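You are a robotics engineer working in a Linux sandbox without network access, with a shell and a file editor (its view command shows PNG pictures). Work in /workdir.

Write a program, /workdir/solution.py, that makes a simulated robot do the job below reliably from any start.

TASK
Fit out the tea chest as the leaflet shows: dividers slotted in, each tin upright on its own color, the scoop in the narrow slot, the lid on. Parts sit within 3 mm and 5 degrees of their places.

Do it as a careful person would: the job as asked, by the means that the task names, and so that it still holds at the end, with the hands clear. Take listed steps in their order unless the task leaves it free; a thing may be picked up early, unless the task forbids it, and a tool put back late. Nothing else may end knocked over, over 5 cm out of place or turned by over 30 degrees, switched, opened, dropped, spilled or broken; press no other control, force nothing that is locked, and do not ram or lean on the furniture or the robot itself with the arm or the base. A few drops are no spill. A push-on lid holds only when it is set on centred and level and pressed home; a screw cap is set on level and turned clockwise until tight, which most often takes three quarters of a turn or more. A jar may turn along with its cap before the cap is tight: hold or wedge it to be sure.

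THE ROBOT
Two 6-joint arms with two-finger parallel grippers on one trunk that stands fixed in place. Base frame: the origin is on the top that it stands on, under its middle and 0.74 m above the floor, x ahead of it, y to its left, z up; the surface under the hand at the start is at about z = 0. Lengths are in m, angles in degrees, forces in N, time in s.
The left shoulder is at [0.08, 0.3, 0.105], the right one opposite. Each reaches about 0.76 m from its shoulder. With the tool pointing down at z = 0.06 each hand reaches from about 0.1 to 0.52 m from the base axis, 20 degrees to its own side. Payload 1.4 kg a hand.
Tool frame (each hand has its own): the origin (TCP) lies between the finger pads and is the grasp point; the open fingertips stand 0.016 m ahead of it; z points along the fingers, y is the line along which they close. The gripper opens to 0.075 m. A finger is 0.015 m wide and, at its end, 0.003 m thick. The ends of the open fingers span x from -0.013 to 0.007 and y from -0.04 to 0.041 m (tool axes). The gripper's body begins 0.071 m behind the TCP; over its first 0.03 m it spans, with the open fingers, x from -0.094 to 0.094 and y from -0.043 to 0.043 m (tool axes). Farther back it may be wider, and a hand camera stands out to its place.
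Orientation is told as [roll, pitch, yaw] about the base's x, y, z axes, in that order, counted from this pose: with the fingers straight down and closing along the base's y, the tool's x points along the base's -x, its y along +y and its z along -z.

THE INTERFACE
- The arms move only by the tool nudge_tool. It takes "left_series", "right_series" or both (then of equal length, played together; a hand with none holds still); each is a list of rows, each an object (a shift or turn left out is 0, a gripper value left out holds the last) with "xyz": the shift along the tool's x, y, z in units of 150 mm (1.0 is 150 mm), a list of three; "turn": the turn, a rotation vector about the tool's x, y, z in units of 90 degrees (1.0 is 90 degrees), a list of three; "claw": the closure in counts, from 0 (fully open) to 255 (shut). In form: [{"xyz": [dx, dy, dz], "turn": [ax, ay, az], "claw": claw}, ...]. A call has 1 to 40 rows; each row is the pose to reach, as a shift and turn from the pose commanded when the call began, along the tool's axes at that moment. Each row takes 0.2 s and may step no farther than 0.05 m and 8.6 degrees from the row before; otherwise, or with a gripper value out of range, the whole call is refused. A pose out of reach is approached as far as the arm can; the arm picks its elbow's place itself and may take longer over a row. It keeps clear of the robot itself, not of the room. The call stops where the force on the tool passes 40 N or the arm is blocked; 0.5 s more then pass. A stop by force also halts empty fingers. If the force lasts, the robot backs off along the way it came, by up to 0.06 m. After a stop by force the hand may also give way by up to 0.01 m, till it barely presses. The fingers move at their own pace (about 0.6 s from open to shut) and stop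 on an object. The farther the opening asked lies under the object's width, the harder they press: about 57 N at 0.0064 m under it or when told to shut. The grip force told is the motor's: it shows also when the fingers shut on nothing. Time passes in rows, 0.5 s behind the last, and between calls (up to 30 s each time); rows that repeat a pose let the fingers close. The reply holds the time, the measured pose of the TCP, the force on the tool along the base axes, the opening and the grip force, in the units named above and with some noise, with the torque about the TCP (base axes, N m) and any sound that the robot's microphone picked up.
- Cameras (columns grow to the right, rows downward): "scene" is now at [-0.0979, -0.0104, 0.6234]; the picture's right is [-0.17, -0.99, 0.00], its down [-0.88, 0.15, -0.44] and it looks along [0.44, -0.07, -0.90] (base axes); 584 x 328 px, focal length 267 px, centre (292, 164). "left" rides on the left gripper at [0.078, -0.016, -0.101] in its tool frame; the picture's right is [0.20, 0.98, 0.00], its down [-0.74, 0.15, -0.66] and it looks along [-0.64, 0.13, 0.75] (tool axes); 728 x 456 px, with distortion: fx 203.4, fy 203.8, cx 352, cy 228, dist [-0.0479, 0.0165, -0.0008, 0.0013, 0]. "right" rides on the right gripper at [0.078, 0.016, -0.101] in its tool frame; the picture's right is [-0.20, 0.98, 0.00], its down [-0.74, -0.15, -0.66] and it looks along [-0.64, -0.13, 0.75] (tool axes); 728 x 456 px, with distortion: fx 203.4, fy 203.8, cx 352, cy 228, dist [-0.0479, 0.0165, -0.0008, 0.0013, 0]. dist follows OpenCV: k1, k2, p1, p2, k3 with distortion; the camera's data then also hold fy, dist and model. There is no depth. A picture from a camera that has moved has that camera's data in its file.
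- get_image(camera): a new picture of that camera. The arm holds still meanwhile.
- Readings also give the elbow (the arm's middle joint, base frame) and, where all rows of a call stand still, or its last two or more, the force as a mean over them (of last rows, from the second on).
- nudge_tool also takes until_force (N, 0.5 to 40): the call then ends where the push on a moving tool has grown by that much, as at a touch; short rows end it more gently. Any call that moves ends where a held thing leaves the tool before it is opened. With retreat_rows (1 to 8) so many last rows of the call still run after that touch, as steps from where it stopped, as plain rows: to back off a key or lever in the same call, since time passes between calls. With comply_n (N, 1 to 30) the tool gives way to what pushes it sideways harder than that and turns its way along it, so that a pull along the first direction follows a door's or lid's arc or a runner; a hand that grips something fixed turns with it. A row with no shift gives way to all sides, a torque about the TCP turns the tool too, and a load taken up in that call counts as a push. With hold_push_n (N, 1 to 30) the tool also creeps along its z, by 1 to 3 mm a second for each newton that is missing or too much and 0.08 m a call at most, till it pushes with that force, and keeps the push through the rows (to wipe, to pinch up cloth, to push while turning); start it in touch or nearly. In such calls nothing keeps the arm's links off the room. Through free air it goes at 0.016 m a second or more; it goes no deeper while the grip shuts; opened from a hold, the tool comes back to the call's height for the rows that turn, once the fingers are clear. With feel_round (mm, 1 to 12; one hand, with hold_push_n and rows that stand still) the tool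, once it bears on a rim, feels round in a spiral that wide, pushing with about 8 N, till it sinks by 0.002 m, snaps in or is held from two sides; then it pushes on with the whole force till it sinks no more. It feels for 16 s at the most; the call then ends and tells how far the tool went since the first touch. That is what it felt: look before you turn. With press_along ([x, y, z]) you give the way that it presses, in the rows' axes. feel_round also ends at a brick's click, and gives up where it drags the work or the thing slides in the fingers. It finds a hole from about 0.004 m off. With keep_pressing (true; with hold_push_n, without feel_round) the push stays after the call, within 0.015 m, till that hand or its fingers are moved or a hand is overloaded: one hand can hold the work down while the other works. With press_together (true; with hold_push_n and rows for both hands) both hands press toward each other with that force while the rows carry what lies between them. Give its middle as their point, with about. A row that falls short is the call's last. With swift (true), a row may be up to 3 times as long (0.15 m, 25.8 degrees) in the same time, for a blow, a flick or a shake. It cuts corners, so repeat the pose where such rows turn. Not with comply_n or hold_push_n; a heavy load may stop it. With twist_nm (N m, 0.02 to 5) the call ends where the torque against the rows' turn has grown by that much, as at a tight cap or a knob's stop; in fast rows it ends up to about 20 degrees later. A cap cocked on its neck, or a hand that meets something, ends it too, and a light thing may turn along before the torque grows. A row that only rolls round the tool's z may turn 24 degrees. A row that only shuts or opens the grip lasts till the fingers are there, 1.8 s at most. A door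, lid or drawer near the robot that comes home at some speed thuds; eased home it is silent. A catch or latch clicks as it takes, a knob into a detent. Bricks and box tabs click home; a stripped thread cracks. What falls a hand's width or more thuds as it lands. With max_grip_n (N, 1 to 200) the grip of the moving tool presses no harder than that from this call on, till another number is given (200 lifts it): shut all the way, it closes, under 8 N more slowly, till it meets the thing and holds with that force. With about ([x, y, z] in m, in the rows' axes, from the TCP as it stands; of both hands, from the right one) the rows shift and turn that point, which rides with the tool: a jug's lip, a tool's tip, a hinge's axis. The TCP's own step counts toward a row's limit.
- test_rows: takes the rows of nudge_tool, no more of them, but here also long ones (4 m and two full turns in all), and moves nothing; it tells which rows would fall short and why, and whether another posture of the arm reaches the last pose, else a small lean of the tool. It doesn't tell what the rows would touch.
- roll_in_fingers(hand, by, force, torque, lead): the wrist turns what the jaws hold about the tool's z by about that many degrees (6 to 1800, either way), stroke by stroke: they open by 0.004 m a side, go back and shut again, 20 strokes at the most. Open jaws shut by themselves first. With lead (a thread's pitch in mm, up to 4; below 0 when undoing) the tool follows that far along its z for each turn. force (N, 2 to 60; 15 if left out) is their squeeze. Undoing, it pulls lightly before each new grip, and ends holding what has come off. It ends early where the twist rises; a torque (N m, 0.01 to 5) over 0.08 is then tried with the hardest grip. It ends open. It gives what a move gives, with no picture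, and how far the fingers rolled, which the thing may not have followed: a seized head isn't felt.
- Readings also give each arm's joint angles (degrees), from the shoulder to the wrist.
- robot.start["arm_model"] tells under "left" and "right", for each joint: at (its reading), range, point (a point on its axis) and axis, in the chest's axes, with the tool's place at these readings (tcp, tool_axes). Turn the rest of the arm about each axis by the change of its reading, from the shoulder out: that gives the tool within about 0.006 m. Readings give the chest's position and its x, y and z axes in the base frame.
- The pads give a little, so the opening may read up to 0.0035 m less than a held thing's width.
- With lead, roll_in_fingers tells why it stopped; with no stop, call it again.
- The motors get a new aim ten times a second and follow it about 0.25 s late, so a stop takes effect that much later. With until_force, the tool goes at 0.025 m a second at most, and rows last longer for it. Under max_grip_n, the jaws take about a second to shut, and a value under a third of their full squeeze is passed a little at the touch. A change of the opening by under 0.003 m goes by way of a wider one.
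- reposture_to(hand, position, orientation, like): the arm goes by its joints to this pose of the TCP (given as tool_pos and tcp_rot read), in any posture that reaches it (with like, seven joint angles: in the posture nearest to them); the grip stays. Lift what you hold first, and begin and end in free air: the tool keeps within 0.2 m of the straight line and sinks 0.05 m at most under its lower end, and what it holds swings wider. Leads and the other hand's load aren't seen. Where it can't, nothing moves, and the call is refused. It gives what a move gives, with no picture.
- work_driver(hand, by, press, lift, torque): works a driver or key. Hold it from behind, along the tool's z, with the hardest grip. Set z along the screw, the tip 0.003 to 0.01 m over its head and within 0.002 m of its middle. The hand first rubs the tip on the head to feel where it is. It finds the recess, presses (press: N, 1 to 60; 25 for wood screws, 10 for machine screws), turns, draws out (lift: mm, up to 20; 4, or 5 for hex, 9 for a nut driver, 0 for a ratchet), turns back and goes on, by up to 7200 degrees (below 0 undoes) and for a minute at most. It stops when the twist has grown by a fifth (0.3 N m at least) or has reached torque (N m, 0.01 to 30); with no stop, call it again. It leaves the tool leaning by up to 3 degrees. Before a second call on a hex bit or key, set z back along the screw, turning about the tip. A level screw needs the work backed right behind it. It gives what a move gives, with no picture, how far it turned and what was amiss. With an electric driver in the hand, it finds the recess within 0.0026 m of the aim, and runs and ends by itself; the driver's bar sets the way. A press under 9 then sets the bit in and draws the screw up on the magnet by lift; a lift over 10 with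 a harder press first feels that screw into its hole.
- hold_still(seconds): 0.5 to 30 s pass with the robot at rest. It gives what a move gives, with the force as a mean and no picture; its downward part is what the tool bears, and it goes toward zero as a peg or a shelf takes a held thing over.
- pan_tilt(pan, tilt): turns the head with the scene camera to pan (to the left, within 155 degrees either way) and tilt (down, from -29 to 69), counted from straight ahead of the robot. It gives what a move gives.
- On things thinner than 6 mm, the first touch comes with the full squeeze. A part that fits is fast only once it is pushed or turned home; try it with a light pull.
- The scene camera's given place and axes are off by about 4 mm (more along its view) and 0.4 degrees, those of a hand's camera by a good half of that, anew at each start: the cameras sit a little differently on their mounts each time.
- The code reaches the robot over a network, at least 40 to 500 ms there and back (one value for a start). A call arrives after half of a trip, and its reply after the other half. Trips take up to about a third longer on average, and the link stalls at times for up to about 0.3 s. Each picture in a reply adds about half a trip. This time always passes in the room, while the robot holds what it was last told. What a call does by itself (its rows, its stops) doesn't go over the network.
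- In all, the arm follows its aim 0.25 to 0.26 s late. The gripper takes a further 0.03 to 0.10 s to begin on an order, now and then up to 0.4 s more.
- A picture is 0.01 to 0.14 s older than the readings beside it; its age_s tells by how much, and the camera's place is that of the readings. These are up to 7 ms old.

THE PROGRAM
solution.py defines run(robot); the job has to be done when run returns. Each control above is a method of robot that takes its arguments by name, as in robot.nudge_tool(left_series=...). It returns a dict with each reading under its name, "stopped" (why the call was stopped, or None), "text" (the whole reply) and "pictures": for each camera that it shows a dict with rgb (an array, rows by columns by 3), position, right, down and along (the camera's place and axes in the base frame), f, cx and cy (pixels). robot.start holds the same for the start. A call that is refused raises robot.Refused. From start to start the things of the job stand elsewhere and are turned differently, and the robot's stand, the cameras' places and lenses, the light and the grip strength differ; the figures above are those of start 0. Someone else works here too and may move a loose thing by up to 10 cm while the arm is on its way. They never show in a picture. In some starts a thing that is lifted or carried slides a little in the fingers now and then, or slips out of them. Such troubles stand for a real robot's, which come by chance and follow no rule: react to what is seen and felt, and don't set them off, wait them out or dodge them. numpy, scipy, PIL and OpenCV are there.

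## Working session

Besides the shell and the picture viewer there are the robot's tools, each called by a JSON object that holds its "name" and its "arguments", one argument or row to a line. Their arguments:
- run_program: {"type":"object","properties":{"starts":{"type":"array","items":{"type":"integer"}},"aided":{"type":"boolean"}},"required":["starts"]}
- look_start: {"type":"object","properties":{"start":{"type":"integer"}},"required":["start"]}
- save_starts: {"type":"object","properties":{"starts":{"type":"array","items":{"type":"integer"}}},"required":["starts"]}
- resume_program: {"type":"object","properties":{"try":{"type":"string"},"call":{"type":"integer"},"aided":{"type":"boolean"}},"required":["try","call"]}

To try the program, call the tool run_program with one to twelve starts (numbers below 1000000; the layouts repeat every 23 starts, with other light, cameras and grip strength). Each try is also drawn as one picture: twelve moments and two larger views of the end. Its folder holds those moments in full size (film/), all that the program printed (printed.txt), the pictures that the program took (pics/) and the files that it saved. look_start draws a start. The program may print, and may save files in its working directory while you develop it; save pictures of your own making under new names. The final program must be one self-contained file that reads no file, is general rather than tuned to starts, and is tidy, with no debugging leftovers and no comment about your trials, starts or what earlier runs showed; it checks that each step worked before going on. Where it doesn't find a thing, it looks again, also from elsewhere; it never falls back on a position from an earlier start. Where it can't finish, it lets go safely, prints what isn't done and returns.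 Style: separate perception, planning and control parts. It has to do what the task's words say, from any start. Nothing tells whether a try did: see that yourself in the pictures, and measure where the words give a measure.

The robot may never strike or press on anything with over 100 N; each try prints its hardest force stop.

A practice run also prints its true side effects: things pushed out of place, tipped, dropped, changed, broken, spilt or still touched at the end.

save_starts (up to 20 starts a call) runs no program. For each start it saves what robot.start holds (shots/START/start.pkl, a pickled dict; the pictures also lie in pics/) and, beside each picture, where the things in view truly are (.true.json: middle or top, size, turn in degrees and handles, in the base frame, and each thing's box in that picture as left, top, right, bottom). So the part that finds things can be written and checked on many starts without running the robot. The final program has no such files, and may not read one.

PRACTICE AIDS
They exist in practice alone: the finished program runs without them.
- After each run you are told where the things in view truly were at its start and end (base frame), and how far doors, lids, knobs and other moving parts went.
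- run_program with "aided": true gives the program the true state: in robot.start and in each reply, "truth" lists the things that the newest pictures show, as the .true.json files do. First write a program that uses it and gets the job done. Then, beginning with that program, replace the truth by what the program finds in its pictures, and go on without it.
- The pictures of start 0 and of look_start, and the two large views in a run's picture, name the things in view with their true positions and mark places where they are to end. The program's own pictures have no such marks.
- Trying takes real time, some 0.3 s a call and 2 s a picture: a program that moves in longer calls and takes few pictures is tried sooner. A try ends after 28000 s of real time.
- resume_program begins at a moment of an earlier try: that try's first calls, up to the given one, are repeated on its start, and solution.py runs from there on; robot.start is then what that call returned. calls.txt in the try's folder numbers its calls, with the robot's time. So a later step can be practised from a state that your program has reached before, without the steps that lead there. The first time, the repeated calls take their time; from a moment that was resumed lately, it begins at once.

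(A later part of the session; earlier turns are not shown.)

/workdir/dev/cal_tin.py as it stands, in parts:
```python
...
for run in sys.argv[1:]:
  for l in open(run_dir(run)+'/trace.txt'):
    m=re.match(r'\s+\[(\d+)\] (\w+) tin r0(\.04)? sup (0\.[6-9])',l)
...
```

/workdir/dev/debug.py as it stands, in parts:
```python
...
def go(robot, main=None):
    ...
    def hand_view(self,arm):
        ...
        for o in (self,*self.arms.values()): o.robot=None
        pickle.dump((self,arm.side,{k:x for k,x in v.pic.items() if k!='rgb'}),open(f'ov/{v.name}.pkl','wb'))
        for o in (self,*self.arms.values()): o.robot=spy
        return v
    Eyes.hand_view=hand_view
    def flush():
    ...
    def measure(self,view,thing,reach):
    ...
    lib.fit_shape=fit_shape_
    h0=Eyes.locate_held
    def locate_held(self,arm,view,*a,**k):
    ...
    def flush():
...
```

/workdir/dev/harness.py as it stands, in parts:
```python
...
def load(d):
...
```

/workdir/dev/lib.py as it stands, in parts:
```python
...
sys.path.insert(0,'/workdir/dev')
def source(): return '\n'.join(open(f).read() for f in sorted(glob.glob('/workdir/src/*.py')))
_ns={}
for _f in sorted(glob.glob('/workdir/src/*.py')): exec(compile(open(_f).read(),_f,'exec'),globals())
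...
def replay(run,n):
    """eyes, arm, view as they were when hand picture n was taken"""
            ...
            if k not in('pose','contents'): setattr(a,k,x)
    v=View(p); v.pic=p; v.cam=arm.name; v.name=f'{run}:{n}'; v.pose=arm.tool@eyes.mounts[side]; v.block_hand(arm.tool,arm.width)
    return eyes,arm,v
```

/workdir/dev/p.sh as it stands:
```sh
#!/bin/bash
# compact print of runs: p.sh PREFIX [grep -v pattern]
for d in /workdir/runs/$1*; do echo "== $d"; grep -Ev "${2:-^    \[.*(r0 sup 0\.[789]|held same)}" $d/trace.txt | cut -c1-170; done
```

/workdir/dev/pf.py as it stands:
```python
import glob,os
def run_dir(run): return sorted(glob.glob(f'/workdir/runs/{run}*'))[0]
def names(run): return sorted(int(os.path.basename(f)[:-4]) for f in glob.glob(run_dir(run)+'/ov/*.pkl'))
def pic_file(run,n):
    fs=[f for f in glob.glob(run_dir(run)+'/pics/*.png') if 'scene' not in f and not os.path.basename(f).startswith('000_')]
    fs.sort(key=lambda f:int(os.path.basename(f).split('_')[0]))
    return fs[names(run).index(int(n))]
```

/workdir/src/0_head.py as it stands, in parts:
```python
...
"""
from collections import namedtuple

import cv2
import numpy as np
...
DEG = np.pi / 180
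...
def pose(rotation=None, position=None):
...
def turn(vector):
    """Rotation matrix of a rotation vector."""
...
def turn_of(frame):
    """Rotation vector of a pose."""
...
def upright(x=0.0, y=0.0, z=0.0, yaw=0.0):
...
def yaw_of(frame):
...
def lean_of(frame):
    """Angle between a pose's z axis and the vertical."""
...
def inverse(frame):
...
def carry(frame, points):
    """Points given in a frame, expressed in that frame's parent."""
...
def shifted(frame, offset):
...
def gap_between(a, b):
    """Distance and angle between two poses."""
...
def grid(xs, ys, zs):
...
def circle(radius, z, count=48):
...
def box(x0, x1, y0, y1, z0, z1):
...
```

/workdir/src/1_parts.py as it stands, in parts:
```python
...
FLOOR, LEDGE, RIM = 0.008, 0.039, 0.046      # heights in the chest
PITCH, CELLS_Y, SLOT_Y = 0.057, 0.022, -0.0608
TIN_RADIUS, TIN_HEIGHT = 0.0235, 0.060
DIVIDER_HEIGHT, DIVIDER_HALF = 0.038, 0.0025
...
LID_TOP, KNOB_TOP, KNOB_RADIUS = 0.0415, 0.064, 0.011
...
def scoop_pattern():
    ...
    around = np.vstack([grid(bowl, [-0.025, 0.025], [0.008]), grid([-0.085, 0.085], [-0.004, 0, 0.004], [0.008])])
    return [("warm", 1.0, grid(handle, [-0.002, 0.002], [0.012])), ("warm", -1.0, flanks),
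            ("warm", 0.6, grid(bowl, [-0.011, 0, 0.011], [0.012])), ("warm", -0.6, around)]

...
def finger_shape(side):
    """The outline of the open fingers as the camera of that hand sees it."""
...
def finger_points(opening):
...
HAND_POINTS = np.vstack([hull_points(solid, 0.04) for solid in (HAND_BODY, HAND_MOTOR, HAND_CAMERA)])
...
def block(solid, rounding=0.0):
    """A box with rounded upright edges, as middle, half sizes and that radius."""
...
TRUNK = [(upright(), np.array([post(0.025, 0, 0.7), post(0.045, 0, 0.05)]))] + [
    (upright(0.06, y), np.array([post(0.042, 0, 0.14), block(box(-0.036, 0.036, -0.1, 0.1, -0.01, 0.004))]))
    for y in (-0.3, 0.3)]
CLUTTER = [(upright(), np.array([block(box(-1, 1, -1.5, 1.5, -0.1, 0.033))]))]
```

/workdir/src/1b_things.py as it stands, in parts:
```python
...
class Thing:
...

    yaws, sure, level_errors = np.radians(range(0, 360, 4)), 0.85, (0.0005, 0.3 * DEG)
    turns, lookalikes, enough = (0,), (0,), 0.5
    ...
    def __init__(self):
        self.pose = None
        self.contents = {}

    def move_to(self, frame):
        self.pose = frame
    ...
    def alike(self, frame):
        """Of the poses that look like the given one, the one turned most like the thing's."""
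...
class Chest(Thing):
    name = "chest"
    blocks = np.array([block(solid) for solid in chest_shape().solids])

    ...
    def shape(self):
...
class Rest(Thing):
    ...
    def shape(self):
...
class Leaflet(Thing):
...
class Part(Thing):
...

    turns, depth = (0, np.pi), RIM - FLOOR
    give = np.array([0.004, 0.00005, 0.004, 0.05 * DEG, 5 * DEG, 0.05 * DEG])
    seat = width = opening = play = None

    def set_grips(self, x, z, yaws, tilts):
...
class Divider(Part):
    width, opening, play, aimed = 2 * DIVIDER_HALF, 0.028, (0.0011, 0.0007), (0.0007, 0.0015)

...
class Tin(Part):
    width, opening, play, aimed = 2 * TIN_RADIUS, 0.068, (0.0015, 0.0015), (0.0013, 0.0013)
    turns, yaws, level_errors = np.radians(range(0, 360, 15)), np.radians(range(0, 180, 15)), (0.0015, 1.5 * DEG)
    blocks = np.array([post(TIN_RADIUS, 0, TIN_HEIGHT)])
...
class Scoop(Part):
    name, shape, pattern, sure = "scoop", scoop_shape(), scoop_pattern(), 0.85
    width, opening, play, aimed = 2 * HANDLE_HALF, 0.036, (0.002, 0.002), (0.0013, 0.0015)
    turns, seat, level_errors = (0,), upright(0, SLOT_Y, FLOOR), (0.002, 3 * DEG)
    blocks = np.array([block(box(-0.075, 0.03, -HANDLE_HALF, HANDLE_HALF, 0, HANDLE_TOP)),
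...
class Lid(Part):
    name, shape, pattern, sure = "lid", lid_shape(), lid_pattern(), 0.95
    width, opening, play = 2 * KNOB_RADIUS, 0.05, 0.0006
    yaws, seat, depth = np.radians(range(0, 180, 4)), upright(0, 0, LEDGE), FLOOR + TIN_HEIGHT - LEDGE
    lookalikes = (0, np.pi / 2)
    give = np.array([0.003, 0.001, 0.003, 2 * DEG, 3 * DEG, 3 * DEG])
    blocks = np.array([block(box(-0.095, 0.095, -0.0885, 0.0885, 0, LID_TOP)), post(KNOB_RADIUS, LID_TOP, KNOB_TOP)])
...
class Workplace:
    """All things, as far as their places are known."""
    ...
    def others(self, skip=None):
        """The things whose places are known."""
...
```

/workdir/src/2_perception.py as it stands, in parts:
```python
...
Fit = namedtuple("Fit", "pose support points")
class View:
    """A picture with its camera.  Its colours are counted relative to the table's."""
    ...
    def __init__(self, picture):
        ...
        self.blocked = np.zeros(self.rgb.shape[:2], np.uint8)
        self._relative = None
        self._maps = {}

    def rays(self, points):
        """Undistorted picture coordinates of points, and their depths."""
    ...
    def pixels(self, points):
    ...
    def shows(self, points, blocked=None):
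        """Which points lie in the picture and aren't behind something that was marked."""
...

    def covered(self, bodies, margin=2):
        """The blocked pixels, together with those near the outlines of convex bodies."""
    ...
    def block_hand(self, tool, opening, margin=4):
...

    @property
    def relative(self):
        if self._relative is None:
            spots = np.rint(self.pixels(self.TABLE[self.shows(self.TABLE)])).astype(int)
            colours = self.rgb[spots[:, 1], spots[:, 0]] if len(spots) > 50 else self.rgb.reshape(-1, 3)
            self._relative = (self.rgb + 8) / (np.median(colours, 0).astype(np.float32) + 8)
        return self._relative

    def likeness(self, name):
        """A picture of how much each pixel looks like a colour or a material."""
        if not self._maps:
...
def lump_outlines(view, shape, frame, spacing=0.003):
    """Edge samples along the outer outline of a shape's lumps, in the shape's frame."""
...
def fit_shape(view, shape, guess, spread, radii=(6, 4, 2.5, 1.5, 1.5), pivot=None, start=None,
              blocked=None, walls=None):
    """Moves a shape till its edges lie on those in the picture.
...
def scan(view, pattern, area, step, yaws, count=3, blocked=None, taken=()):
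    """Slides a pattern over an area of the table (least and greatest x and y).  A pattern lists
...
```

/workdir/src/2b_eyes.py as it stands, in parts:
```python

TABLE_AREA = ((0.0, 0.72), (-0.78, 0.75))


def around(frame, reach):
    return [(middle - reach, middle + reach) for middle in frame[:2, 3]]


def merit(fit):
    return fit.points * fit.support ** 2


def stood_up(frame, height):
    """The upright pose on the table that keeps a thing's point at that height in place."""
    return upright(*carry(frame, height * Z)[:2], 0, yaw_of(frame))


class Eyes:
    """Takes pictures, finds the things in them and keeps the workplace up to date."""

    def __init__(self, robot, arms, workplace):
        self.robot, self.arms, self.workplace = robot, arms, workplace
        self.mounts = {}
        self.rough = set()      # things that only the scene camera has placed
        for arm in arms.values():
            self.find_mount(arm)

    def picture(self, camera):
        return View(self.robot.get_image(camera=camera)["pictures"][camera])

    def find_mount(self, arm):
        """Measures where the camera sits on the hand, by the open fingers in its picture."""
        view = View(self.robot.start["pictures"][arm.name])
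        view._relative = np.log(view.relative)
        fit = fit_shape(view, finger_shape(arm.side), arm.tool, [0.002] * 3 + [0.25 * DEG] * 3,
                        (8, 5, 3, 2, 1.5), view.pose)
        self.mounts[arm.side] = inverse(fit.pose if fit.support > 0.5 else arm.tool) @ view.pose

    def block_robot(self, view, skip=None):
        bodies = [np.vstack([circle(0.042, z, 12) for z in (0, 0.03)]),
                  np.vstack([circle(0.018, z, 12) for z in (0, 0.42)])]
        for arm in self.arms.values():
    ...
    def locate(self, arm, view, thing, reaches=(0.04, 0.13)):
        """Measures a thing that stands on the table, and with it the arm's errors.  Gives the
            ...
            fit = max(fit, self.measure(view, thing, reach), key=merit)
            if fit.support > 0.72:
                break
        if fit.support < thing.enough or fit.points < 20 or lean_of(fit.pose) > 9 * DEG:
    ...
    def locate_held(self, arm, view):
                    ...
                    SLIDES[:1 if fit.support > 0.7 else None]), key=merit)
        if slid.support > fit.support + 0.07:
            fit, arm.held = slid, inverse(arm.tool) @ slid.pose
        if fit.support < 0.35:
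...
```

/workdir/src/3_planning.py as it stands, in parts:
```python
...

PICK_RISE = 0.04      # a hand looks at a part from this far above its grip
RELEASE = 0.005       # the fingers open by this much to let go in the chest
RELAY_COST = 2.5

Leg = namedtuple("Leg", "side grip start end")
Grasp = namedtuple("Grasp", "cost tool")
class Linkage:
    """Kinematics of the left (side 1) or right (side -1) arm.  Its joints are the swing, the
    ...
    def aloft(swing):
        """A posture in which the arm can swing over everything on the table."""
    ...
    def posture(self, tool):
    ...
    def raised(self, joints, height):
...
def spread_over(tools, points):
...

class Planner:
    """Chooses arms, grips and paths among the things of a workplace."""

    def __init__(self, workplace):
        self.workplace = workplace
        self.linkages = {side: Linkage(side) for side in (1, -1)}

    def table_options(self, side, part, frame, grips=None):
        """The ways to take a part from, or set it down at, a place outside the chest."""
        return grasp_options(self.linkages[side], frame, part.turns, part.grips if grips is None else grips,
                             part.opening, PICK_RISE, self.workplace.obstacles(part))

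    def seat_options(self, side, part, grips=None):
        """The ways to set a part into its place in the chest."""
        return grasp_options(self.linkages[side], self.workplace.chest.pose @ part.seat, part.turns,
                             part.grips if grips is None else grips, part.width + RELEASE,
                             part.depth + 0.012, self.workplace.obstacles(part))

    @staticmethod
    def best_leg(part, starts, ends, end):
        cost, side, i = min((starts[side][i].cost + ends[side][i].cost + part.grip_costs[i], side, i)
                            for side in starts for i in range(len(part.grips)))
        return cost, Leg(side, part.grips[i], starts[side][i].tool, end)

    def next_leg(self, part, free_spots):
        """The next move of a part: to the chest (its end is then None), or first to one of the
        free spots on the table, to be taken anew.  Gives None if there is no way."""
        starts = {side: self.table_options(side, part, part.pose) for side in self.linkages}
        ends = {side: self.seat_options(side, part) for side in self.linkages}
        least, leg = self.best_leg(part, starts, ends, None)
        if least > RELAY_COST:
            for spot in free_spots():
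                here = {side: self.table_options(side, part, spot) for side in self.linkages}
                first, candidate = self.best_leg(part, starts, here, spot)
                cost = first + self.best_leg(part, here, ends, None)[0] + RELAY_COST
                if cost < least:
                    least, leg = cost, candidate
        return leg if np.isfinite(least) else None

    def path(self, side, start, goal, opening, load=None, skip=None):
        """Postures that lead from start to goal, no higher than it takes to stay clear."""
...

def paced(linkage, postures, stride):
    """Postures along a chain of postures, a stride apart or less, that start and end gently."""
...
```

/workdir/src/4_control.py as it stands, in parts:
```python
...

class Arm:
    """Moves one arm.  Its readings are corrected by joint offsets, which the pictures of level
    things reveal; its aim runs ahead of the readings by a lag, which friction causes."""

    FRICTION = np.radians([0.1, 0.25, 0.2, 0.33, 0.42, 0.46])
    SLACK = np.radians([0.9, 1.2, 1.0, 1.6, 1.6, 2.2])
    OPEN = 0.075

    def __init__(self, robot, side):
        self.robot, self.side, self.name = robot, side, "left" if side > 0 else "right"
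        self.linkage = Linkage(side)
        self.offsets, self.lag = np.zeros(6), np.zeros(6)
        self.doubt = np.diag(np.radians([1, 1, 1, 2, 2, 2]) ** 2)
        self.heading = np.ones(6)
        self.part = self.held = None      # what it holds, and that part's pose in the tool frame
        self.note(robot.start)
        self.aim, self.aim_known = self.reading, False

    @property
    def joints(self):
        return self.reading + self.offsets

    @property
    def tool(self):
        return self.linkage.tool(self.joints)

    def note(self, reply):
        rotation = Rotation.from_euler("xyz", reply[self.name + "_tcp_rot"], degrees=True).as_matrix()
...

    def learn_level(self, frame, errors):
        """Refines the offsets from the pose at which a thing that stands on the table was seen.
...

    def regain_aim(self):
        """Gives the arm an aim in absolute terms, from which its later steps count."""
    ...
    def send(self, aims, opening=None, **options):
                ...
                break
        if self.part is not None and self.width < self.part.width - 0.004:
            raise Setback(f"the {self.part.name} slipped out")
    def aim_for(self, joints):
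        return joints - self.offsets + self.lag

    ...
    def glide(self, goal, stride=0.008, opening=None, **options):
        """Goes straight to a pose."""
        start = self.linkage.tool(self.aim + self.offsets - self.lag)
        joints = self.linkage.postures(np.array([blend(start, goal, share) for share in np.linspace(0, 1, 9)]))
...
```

```bash
cd /workdir && python - <<'E'
p='src/2b_eyes.py'; s=open(p).read()
s=s.replace('''        if slid.support > fit.support + 0.07:
''','''        if slid.support > fit.support + 0.07 and view.apart(part.shape, fit.pose, slid.pose) > part.jitter:
''')
s=s.replace('''            if fit.support > 0.72:
                break''','''            if fit.support > (0.72 if reach else 0.58):
                break''')
open(p,'w').write(s)
p='src/2_perception.py'; s=open(p).read()
s=s.replace('''    def covered(self''','''    def apart(self, shape, a, b):
        """By how many pixels a shape's edges differ between two poses, on average."""
        points = np.vstack([shape.edges, lump_outlines(self, shape, a)])[:, :3]
        points = points[self.shows(carry(a, points))]
        gaps = np.linalg.norm(self.pixels(carry(a, points)) - self.pixels(carry(b, points)), axis=1)
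        return gaps.mean() if len(gaps) else 0.0

    def covered(self''')
open(p,'w').write(s)
p='src/1b_things.py'; s=open(p).read()
s=s.replace("turns, depth = (0, np.pi), RIM - FLOOR","turns, depth, jitter = (0, np.pi), RIM - FLOOR, 0.8")
s=s.replace("aimed = 2 * DIVIDER_HALF, 0.028, (0.0011, 0.0007), (0.0007, 0.0015)","aimed, jitter = 2 * DIVIDER_HALF, 0.028, (0.0011, 0.0007), (0.0025, 0.0025), 0.3")
open(p,'w').write(s)
E
cat > dev/x3.py <<'E'
from lib import *
def main(robot):
    J=Job(robot); w=J.workplace
    J.survey([w.chest,w.lid,w.rest,*w.tins,w.scoop])
    part=w.lid
    for _ in range(3):
        leg=J.planner.next_leg(part,lambda:[]); arm=J.arms[leg.side]
        print(leg.side,np.degrees(arm.linkage.posture(leg.start)).round())
        if J.pick(arm,part,leg): break
    v=J.eyes.hand_view(arm); J.eyes.locate_held(arm,v)
    chest=w.chest
    grasp=J.planner.seat_options(arm.side,part,inverse(arm.held)[None])[0]
    q=arm.linkage.posture(shifted(grasp.tool,0.04*Z)); print(grasp.cost,np.degrees(q).round())
    for d in (-35,-25,-15,0):
        J.travel(arm,q+np.radians([d,0,0,0,0,0])); v=J.eyes.hand_view(arm); J.eyes.locate_held(arm,v)
        try: J.eyes.locate(arm,v,chest,(0.03,))
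        except Lost: print('lost')
E
cat > solution.py <<'E'
import sys; sys.path.insert(0,'/workdir/dev')
import debug, x3
def run(robot): debug.go(robot, x3.main)
E
```

```text
(no output)
```

{"name": "run_program", "arguments": {
  "starts": [5]
}}

```text
start 5: the program ran to its end; ended at 57 s after 27 calls; force stops 0; side effects: tc lid is still touched; picture: runs/019_start5/film.png
truly, at the start (base frame, m): tea chest middle [0.275, 0.008, 0.023], turned 172.0 degrees; long divider middle [0.246, -0.233, 0.027], turned -98.0 degrees; short divider middle [0.21, -0.228, 0.027], turned -98.0 degrees; short divider middle [0.175, -0.223, 0.027], turned -98.0 degrees; red tea tin middle [0.404, 0.284, 0.03], turned 77.0 degrees; green tea tin middle [0.496, 0.354, 0.03], turned 1.0 degrees; blue tea tin middle [0.437, -0.026, 0.03], turned 153.0 degrees; yellow tea tin middle [0.527, 0.282, 0.03], turned -6.0 degrees; purple tea tin middle [0.356, 0.181, 0.03], turned -25.0 degrees; black tea tin middle [0.158, 0.183, 0.03], turned 100.0 degrees; tea scoop middle [0.25, 0.207, 0.009], turned -71.0 degrees; tea chest lid middle [0.406, -0.251, 0.032], turned -89.0 degrees; divider rest middle [0.21, -0.228, 0.01], turned -98.0 degrees; large tier middle [0.42, 0.52, 0.017], turned -90.0 degrees; small tier middle [0.255, 0.51, 0.017], turned -90.0 degrees; candelabra arm middle [0.349, -0.616, 0.051], turned 0.0 degrees
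truly, at the end (base frame, m): tea chest middle [0.275, 0.008, 0.023], turned 172.0 degrees; long divider middle [0.246, -0.233, 0.027], turned -98.0 degrees; short divider middle [0.21, -0.228, 0.027], turned -98.0 degrees; short divider middle [0.175, -0.223, 0.027], turned -98.0 degrees; red tea tin middle [0.404, 0.284, 0.03], turned 77.0 degrees; green tea tin middle [0.496, 0.354, 0.03], turned 1.0 degrees; blue tea tin middle [0.437, -0.026, 0.03], turned 153.0 degrees; yellow tea tin middle [0.527, 0.282, 0.03], turned -6.0 degrees; purple tea tin middle [0.356, 0.181, 0.03], turned -25.0 degrees; black tea tin middle [0.158, 0.183, 0.03], turned 100.0 degrees; tea scoop middle [0.25, 0.207, 0.009], turned -71.0 degrees; tea chest lid middle [0.273, 0.008, 0.108], turned -13.0 degrees; divider rest middle [0.21, -0.228, 0.01], turned -98.0 degrees; leaflet middle [0.619, 0.02, 0.133], turned -90.0 degrees
```

```bash
cd /workdir && dev/p.sh 019 xxx; ls runs/019*/ov/*.jpg | tr '\n' ' '
```

```text
== /workdir/runs/019_start5
{'chest': 1.09, 'lid': 1.05, 'divider rest': 0.93, 'blue tin': 0.98, 'green tin': 0.97, 'red tin': 0.99, 'black tin': 0.99, 'purple tin': 0.94, 'yellow tin': 0.95, 'scoop
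-1 [ 5. 22. 91. 60.  4. 33.]
    [012] lid r0.04 sup 0.99 n 239 d [ 7.3 13.6  0.7] [-1.  -0.4  4.5]
    [014] lid r0 sup 0.99 n 248 d [ 1.5 -0.5 -0.4] [ 0.   0.1 -0.1]
  at grip [0.7 1.1]
  width 0.0228
    [017] lid r0 sup 0.99 n 225 d [-0.8 -0.1  0.2] [-0.  0. -0.]
  held vs plan [-0.96 -0.2   0.06] [-0.23  0.03  0.11]
    [019] held same 0.99 / 0.99 n 226 tries 2 d [0. 0. 0.] [-0. -0. -0.]
0.13808005545695404 [56. 26. 67. 78.  1.  4.]
    [021] held same 0.99 / 0.99 n 226 tries 2 d [-0.  0.  0.] [ 0. -0. -0.]
    [021] chest r0.03 sup 0.94 n 222 d [11.5 18.8  0.3] [-0.3  0.7  5.9]
    [023] held same 0.96 / 0.96 n 219 tries 2 d [-0.  0. -0.] [ 0. -0. -0.]
    [023] chest r0.03 sup 0.94 n 171 d [-6.1 -4.5  0.7] [ 0.   0.2 -0.2]
    [025] held same 0.96 / 0.96 n 220 tries 2 d [ 0.  0. -0.] [ 0. -0.  0.]
    [025] chest r0.03 sup 0.99 n 116 d [-3.8 -5.1  0.6] [-0.2 -0.1  0.1]
    [027] held same 0.93 / 0.93 n 211 tries 2 d [ 0.1  0.  -0. ] [ 0.  -0.1  0. ]
    [027] chest r0.03 sup 0.00 n 0 d [0. 0. 0.] [0. 0. 0.]
lost
real time 38
runs/019_start5/ov/012.jpg runs/019_start5/ov/014.jpg runs/019_start5/ov/017.jpg runs/019_start5/ov/019.jpg runs/019_start5/ov/021.jpg runs/019_start5/ov/023.jpg runs/019_start5/ov/025.jpg runs/019_start5/ov/027.jpg 
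```

```bash
cd /workdir && python dev/ov.py 019 12,17,21,23,25,27 2 0.55
```

```text
(no output)
```

View /workdir/view/a.png

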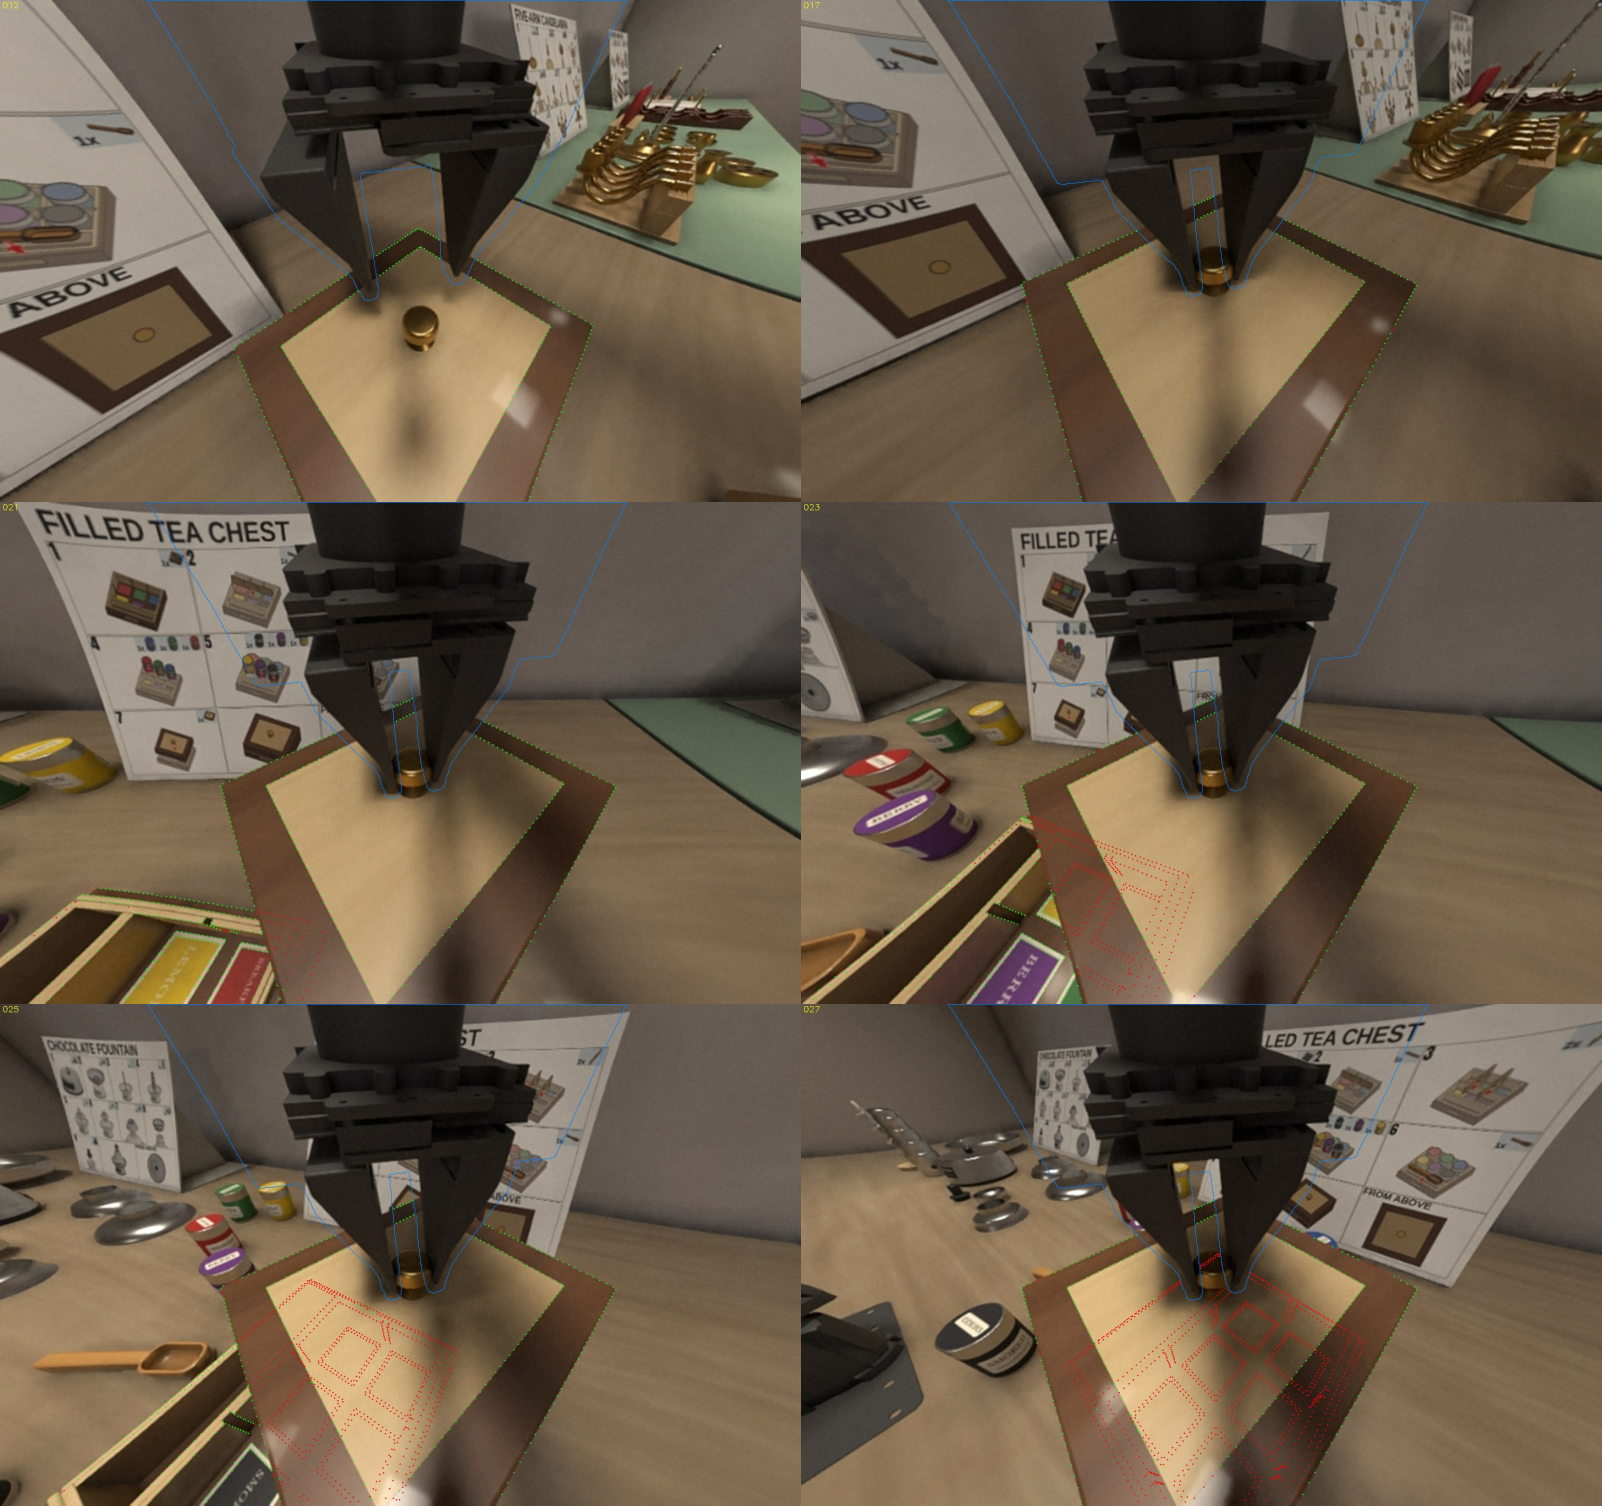

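```bash
cd /workdir && cat > dev/t11.py <<'E'
from lib import *
from scipy.optimize import least_squares
import os
run=sys.argv[1]; cf=f'/tmp/sight_{run}.pkl'
if not os.path.exists(cf):
    import re
    S=[]; ns=sorted({int(m[1]) for l in open(run_dir(run)+'/trace.txt') if (m:=re.match(r'\s+\[(\d+)\] chest r\S+ sup 0\.[6-9]',l))})
    for n in ns:
        eyes,arm,v=replay(run,n); ch=eyes.workplace.chest
        f=eyes.measure(v,ch,0)
        if f.support<.6: f=eyes.measure(v,ch,0.04)
        S.append((n,arm.side,arm.reading.copy(),inverse(arm.tool)@f.pose,f.points,arm.part is not None,arm.heading.copy()))
    pickle.dump(S,open(cf,'wb'))
S=[s for s in pickle.load(open(cf,'rb')) if s[1]==-1]; L=Linkage(-1)
def res(p,mount):
    M=pose(turn(p[12:15]),p[9:12]) if mount else np.eye(4); C=upright(*p[6:8],0,p[8]); out=[]
    for n,_,q,T,*_ in S:
        W=L.tool(q+p[:6])@M@T; out.append(np.r_[(carry(W,RIM*Z)-carry(C,RIM*Z))*1000,np.degrees(turn_of(W@inverse(C)))*3])
    return np.array(out)
W=L.tool(S[0][2])@S[0][3]
for mount in (0,1):
    p0=np.r_[np.zeros(6),W[:2,3],yaw_of(W),np.zeros(6)]
    r=least_squares(lambda p:np.r_[res(p,mount).ravel(),np.degrees(p[:6])*[1,.5,.5,.3,.3,.3],p[9:12]*500,np.degrees(p[12:15])],p0,loss='soft_l1')
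    R=res(r.x,mount); print(np.degrees(r.x[:6]).round(2),(r.x[9:12]*1000).round(1),np.degrees(r.x[12:]).round(2),'rms',np.sqrt((R**2).mean(0)).round(2))
    if not mount:
        for s,x in list(zip(S,R))[::3]: print(s[0],np.degrees(s[2]).round(),x.round(1),s[4])
E
python dev/t11.py 018_start0; python dev/t11.py 018_start5 | grep rms
```

```text
[-0.02 -0.41  0.13 -1.78  2.48  0.61] [0. 0. 0.] [0. 0. 0.] rms [0.67 0.76 0.37 0.58 0.64 0.44]
20 [ 45. -10. 114.  77.  -2. -47.] [ 0.6 -0.   0.2  0.4  0.1  0.3] 921
26 [ 46.  -8. 123.  67.  -2. -45.] [0.2 0.8 0.1 0.1 0.3 0.1] 823
32 [ 46.  -6. 128.  60.  -2. -45.] [-0.3  1.8  0.2  0.7  0.8  0.4] 756
39 [ 46.  -8. 120.  69.  -3. -44.] [0.2 0.4 0.3 0.2 0.3 0. ] 1030
53 [ 21.  -4. 117.  69.  -3.  21.] [-0.  -0.5 -0.5 -0.2  0.5 -0.2] 919
59 [ 21.  -1. 125.  59.  -3.  21.] [ 0.6 -0.9 -0.8 -0.4  0.4 -0.5] 826
74 [ 33.   1. 108.  73.  -3.  32.] [-0.1 -0.4 -0.1  0.3  0.3  0.1] 995
80 [ 33.   3. 120.  58.  -2.  33.] [-0.   0.   0.4  0.2  0.1 -0.2] 844
130 [ 54. -18. 116.  83.  -4. -67.] [ 0.9  0.3  0.1  0.8 -0.  -0.1] 1034
136 [ 53. -18. 126.  73.  -4. -67.] [ 1.1 -0.3  0.1  0.7  0.2 -0.8] 913
143 [ 53. -19. 123.  75.  -4. -67.] [ 1.4 -0.2  0.   1.  -0.  -0.8] 920
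157 [ 36. -20. 124.  78.  -2. -40.] [ 0.7 -0.9  0.1 -0.9  1.  -0.6] 365
163 [ 37. -19. 133.  68.  -3. -39.] [ 0.  -0.   0.3 -0.2  1.2 -0.3] 273
169 [ 36. -20. 134.  67.  -3. -40.] [ 0.2 -0.2 -0.   0.   0.8 -0.3] 248
184 [ 37.  -1. 105.  76.   2.  67.] [0.1 0.1 0.3 1.1 0.2 0.3] 471
190 [ 37.  -0. 117.  63.   2.  67.] [-0.   0.2  0.3  0.6 -0.8  0.1] 334
205 [ 22.  -7. 108.  83.  -2.  81.] [-1.1 -0.9 -0.8 -0.6  0.6  0.3] 539
211 [ 18.  -6. 116.  76.  -7.  78.] [-1.1 -0.4 -0.5 -0.5  0.   0.3] 456
217 [ 22.  -7. 115.  76.  -2.  82.] [-0.5 -0.3 -0.4 -0.4  0.1  0.4] 378
223 [ 20.  -5. 124.  66.  -5.  80.] [-1.   0.2  0.   0.   0.2 -0.3] 340
229 [ 25.  -7. 125.  65.  -0.  84.] [-1.9  1.7 -0.6  0.2 -1.   0.5] 292
250 [ 32. -21. 122.  74.  26.  74.] [-0.1  0.   0.2  0.7 -0.4  1.2] 189
256 [ 33. -19. 134.  61.  27.  76.] [-0.3  0.5  0.1 -0.1 -0.6 -0. ] 165
271 [ 31.   2. 106.  71.  -8. -59.] [-0.2  0.6  0.2  0.8 -0.5  0.3] 258
277 [ 31.   3. 115.  60.  -8. -59.] [ 0.2  1.3  0.6  0.2 -0.1  0.2] 180
284 [ 31.   3. 112.  63.  -7. -59.] [ 0.4  1.   0.8  1.4 -0.7  0.3] 199
[-0.02 -0.43  0.24 -1.9   2.45  0.39] [ 0.1  0.6 -0.4] [ 0.06  0.01 -0.08] rms [0.61 0.63 0.37 0.59 0.58 0.42]
[ 0.01  0.74 -0.41  1.48  1.49  6.24] [0. 0. 0.] [0. 0. 0.] rms [0.58 0.46 0.61 0.27 0.29 0.38]
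[ 0.01  0.88 -0.58  1.62  1.5   5.95] [ 0.1  0.2 -0.1] [-0.02 -0.14  0.23] rms [0.59 0.46 0.61 0.21 0.2  0.38]
```

```bash
cd /workdir && cp -r src /tmp/src_bak1 && python - <<'E'
def sub(p,pairs):
    s=open(p).read()
    for a,b in pairs:
        assert a in s,(p,a)
        s=s.replace(a,b)
    open(p,'w').write(s)
def cut(p,a,b,new):
    s=open(p).read(); i=s.index(a); j=s.index(b,i) if b else len(s); open(p,'w').write(s[:i]+new+s[j:])

sub('src/1_parts.py',[("CLUTTER = [(upright(), np.array([block(box(-1, 1, -1.5, 1.5, -0.1, 0.033))]))]\n",""),
 ('''    return [("warm", 1.0, grid(handle, [-0.002, 0.002], [0.012])), ("warm", -1.0, flanks),
            ("warm", 0.6, grid(bowl, [-0.011, 0, 0.011], [0.012])), ("warm", -0.6, around)]''',
  '''    return [("warm", 0.9, grid(handle, [-0.002, 0.002], [0.012])), ("warm", -0.9, flanks),
            ("warm", 0.55, grid(bowl, [-0.011, 0, 0.011], [0.012])), ("warm", -0.55, around),
            ("table", 0.25, grid(handle, [-0.025, 0.025], [0]))]''')])

sub('src/1b_things.py',[("        self.contents = {}\n","        self.contents = {}\n        self.refuted = []      # places where it was sought in vain\n"),
 ("turns, depth, jitter = (0, np.pi), RIM - FLOOR, 0.8","turns, depth, jitter, rise = (0, np.pi), RIM - FLOOR, 0.8, 0.045"),
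 ("    turns, seat, level_errors = (0,), upright(0, SLOT_Y, FLOOR), (0.002, 3 * DEG)","    turns, seat, level_errors, rise = (0,), upright(0, SLOT_Y, FLOOR), (0.002, 3 * DEG), 0.072"),
 ('scoop_pattern(), 0.85','scoop_pattern(), 0.95'),
 ("width, opening, play = 2 * KNOB_RADIUS, 0.05, 0.0006","width, opening = 2 * KNOB_RADIUS, 0.05")])

sub('src/2_perception.py',[("        self._relative = None\n",""),
 ("from collections","from collections") if 0 else ("        self._maps = {}\n\n    def rays","        self._maps = {}\n\n    def rays")])
cut('src/2_perception.py','    @property\n    def relative','    def likeness','''    @cached_property
    def relative(self):
        spots = np.rint(self.pixels(self.TABLE[self.shows(self.TABLE)])).astype(int)
        colours = self.rgb[spots[:, 1], spots[:, 0]] if len(spots) > 50 else self.rgb.reshape(-1, 3)
        return (self.rgb + 8) / (np.median(colours, 0).astype(np.float32) + 8)

''')
sub('src/0_head.py',[("from collections import namedtuple\n","from collections import namedtuple\nfrom functools import cached_property\n")])

# ---- control: calibration
cut('src/4_control.py','class Arm:','    @property\n    def tool','''class Arm:
    """Moves one arm.  Its aim runs ahead of its readings by a lag, which friction causes."""

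    FRICTION = np.radians([0.1, 0.25, 0.2, 0.33, 0.42, 0.46])
    SLACK = np.radians([0.9, 1.2, 1.0, 1.6, 1.6, 2.2])
    OPEN = 0.075

    def __init__(self, robot, side):
        self.robot, self.side, self.name = robot, side, "left" if side > 0 else "right"
        self.linkage = Linkage(side)
        self.calibration = Calibration(self.linkage)
        self.lag, self.heading = np.zeros(6), np.ones(6)
        self.part = self.held = None      # what it holds, and that part's pose in the tool frame
        self.note(robot.start)
        self.aim, self.aim_known = self.reading, False

    @property
    def joints(self):
        return self.reading + self.calibration.offsets

    @property
    def intended(self):
        """The pose that the present aim stands for."""
        return self.linkage.tool(self.aim + self.calibration.offsets - self.lag)

''')
cut('src/4_control.py','    def learn_level','    def regain_aim','')
sub('src/4_control.py',[("joints - self.offsets + self.lag","joints - self.calibration.offsets + self.lag"),
 ("start = self.linkage.tool(self.aim + self.offsets - self.lag)","start = self.intended")])

open('src/2b_eyes.py','w').write('''

TABLE_AREA = ((0.0, 0.72), (-0.78, 0.75))

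# Ways in which a part may have slid in the fingers: along the tool's x and z, and in pitch.
SLIDES = [(0, 0, 0), (0, 0.005, 0), (0, 0, 7), (0, 0, -7), (0.005, 0, 0), (-0.005, 0, 0), (0, -0.004, 0),
          (0, 0.005, 7), (0, 0.005, -7), (0, 0.01, 0), (0, 0, 14), (0, 0, -14)]


def around(frame, reach):
    return [(middle - reach, middle + reach) for middle in frame[:2, 3]]


def merit(fit):
    return fit.points * fit.support ** 2


def stood_up(frame, height):
    """The upright pose on the table that keeps a thing's point at that height in place."""
    return upright(*carry(frame, height * Z)[:2], 0, yaw_of(frame))


class Calibration:
    """A Kalman filter for the offsets of an arm's joint readings, and for the chest's x, y and yaw
    as that arm finds them.  It learns from things that stand level on the table, and from seeing
    the same chest out of different postures."""

    DRIFT = np.diag(np.r_[np.radians([0.01, 0.04, 0.04, 0.1, 0.1, 0.04]), 0.0002, 0.0002, 0.05 * DEG] ** 2)

    def __init__(self, linkage):
        self.linkage, self.state = linkage, np.zeros(9)
        self.doubt = np.diag(np.r_[np.radians([0.7, 1, 1, 2, 2, 3.5]), 1, 1, 1] ** 2)

    @property
    def offsets(self):
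        return self.state[:6]

    @property
    def chest(self):
        return upright(*self.state[6:8], 0, self.state[8])

    def expect_chest(self, frame, reach):
        self.state[6:] = *frame[:2, 3], yaw_of(frame)
        self.doubt[6:], self.doubt[:, 6:] = 0, 0
        self.doubt[6:, 6:] = np.diag(np.square([reach, reach, reach / 0.4]))

    def learn(self, reading, in_tool, errors):
        """Takes in a thing's pose in the tool frame.  The errors are those of its height and lean,
        and for the chest also those of its place and yaw."""
        def misfit(state):
            seen = self.linkage.tool(reading + state[:6]) @ in_tool
            yaw = yaw_of(upright(yaw=-state[8]) @ seen)
            return np.r_[seen[2, 3], seen[:2, 2], carry(seen, RIM * Z)[:2] - state[6:8], yaw][:len(noise)]

        noise = np.diag(np.repeat(errors, [1, 2, 2, 1][:len(errors)]) ** 2)
        self.doubt += self.DRIFT
        for _ in range(2):
            now = misfit(self.state)
            slopes = np.array([misfit(self.state + 1e-4 * unit) - now for unit in np.eye(9)]).T / 1e-4
            spread = slopes @ self.doubt @ slopes.T + noise
            if now[3:] @ np.linalg.solve(spread[3:, 3:], now[3:]) < 18:
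                gain = self.doubt @ slopes.T @ np.linalg.inv(spread)
                self.state = self.state - gain @ now
                self.doubt -= gain @ slopes @ self.doubt
                break
            self.expect_chest(self.linkage.tool(reading + self.offsets) @ in_tool, 0.1)


class Eyes:
    """Takes pictures, finds the things in them and keeps the workplace up to date."""

    def __init__(self, robot, arms, workplace):
        self.robot, self.arms, self.workplace = robot, arms, workplace
        self.mounts = {side: self.find_mount(arm) for side, arm in arms.items()}
        self.overview = None

    def picture(self, camera):
        return View(self.robot.get_image(camera=camera)["pictures"][camera])

    def find_mount(self, arm):
        """Measures where the camera sits on the hand, by the open fingers in its picture."""
        view = View(self.robot.start["pictures"][arm.name])
        view.relative = np.log(view.relative)      # the fingers are dark
        fit = fit_shape(view, finger_shape(arm.side), arm.tool, [0.002] * 3 + [0.25 * DEG] * 3,
                        (8, 5, 3, 2, 1.5), view.pose)
        return inverse(fit.pose if fit.support > 0.5 else arm.tool) @ view.pose

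    def block_robot(self, view, skip=None):
        bodies = [np.vstack([circle(0.042, z, 12) for z in (0, 0.03)]),
                  np.vstack([circle(0.018, z, 12) for z in (0, 0.42)])]
        for arm in self.arms.values():
            if arm is not skip:
                bodies += arm.linkage.bodies(arm.joints, arm.width)
            if arm.part is not None:
                bodies += arm.part.bodies(arm.tool @ arm.held)
        view.blocked = view.covered(bodies, 1)

    def scene_view(self, pan):
        self.robot.pan_tilt(pan=pan, tilt=57)
        view = self.picture("scene")
        self.block_robot(view)
        return view

    def hand_view(self, arm):
        view = self.picture(arm.name)
        view.pose = arm.tool @ self.mounts[arm.side]
        view.block_hand(arm.tool, arm.width)
        return view

    def is_held(self, thing):
        return any(thing is arm.part for arm in self.arms.values())

    # ---- finding things roughly

    def sightings(self, view, thing, area=TABLE_AREA, step=0.003, count=1, blocked=None):
        """The best scores of a thing's pattern, with their poses, where no other thing stands."""
        taken = [(other.pose, other.blocks) for other in self.workplace.others(thing)
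                 if other not in thing.contents and not self.is_held(other)]
        return scan(view, thing.pattern, area, step, thing.yaws, count, blocked, taken)

    def best_sighting(self, view, thing):
        """Like sightings, for the whole table; places that were tried in vain count for less."""
        return max(((score - 0.2 * sum(gap_between(frame, place)[0] < 0.03 for place in thing.refuted), frame)
                    for score, frame in self.sightings(view, thing, count=1 + 4 * len(thing.refuted))),
                   key=lambda sighting: sighting[0])

    def find_leaflets(self, view):
        avoid = []
        for _ in range(3):
            leaflet = Leaflet()
            score, leaflet.pose = scan(view, leaflet.pattern, ((0.3, 0.65), (-1.0, 1.1)), 0.005, leaflet.yaws,
                                       1, taken=avoid)[0]
            if score > 0.35:
                self.workplace.leaflets.append(leaflet)
                avoid.append((leaflet.pose, np.array([block(box(-0.4, 0.4, -0.42, 0.42, 0, 0.1))])))

    def keep_overview(self, view):
        """Keeps a scene picture, with the known things marked, to tell where the table is bare."""
        view.blocked = view.covered([thing.outline(thing.pose) for thing in self.workplace.others()], 4)
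        self.overview = view

    def is_bare(self, points):
        view = self.overview
        spots = np.rint(view.pixels(points[view.shows(points)])).astype(int)
        return (view.likeness("table")[spots[:, 1], spots[:, 0]] < 0.4).sum() < 0.2 * len(points)

    def check_neighbours(self, view, thing):
        """Looks whether the loose things near a thing still stand where they did."""
        for other in self.workplace.others(thing):
            near = np.linalg.norm(other.pose[:2, 3] - thing.pose[:2, 3]) < 0.25
            if near and not self.is_held(other) and self.workplace.holder(other) is other \\
                    and not isinstance(other, Leaflet):
                score, frame = self.sightings(view, other, around(other.pose, 0.12))[0]
                if score > other.sure and gap_between(frame, other.pose)[0] > 0.007:
                    other.move_to(other.alike(frame))

    # ---- measuring them

    def hiding(self, view, thing):
        """The pixels in which a thing may be hidden by others."""
        eye, holder, bodies = view.pose[:3, 3], self.workplace.holder(thing), []
        for other in self.workplace.others(thing):
            nearer = np.linalg.norm(other.pose[:2, 3] - eye[:2]) < np.linalg.norm(thing.pose[:2, 3] - eye[:2])
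            if other is holder or other in holder.contents:
                if isinstance(other, Tin) and (nearer or not isinstance(thing, Tin)):
                    bodies.append(carry(other.pose, np.vstack([circle(TIN_RADIUS, z, 16)
                                                               for z in (0.035, TIN_HEIGHT)])))
            elif self.is_held(other) or nearer:
                bodies += other.bodies(other.pose)
        return view.covered(bodies, 3)

    def in_sight(self, arm, tool, thing):
        """How many of a thing's edge samples the camera would see past the hand and its load."""
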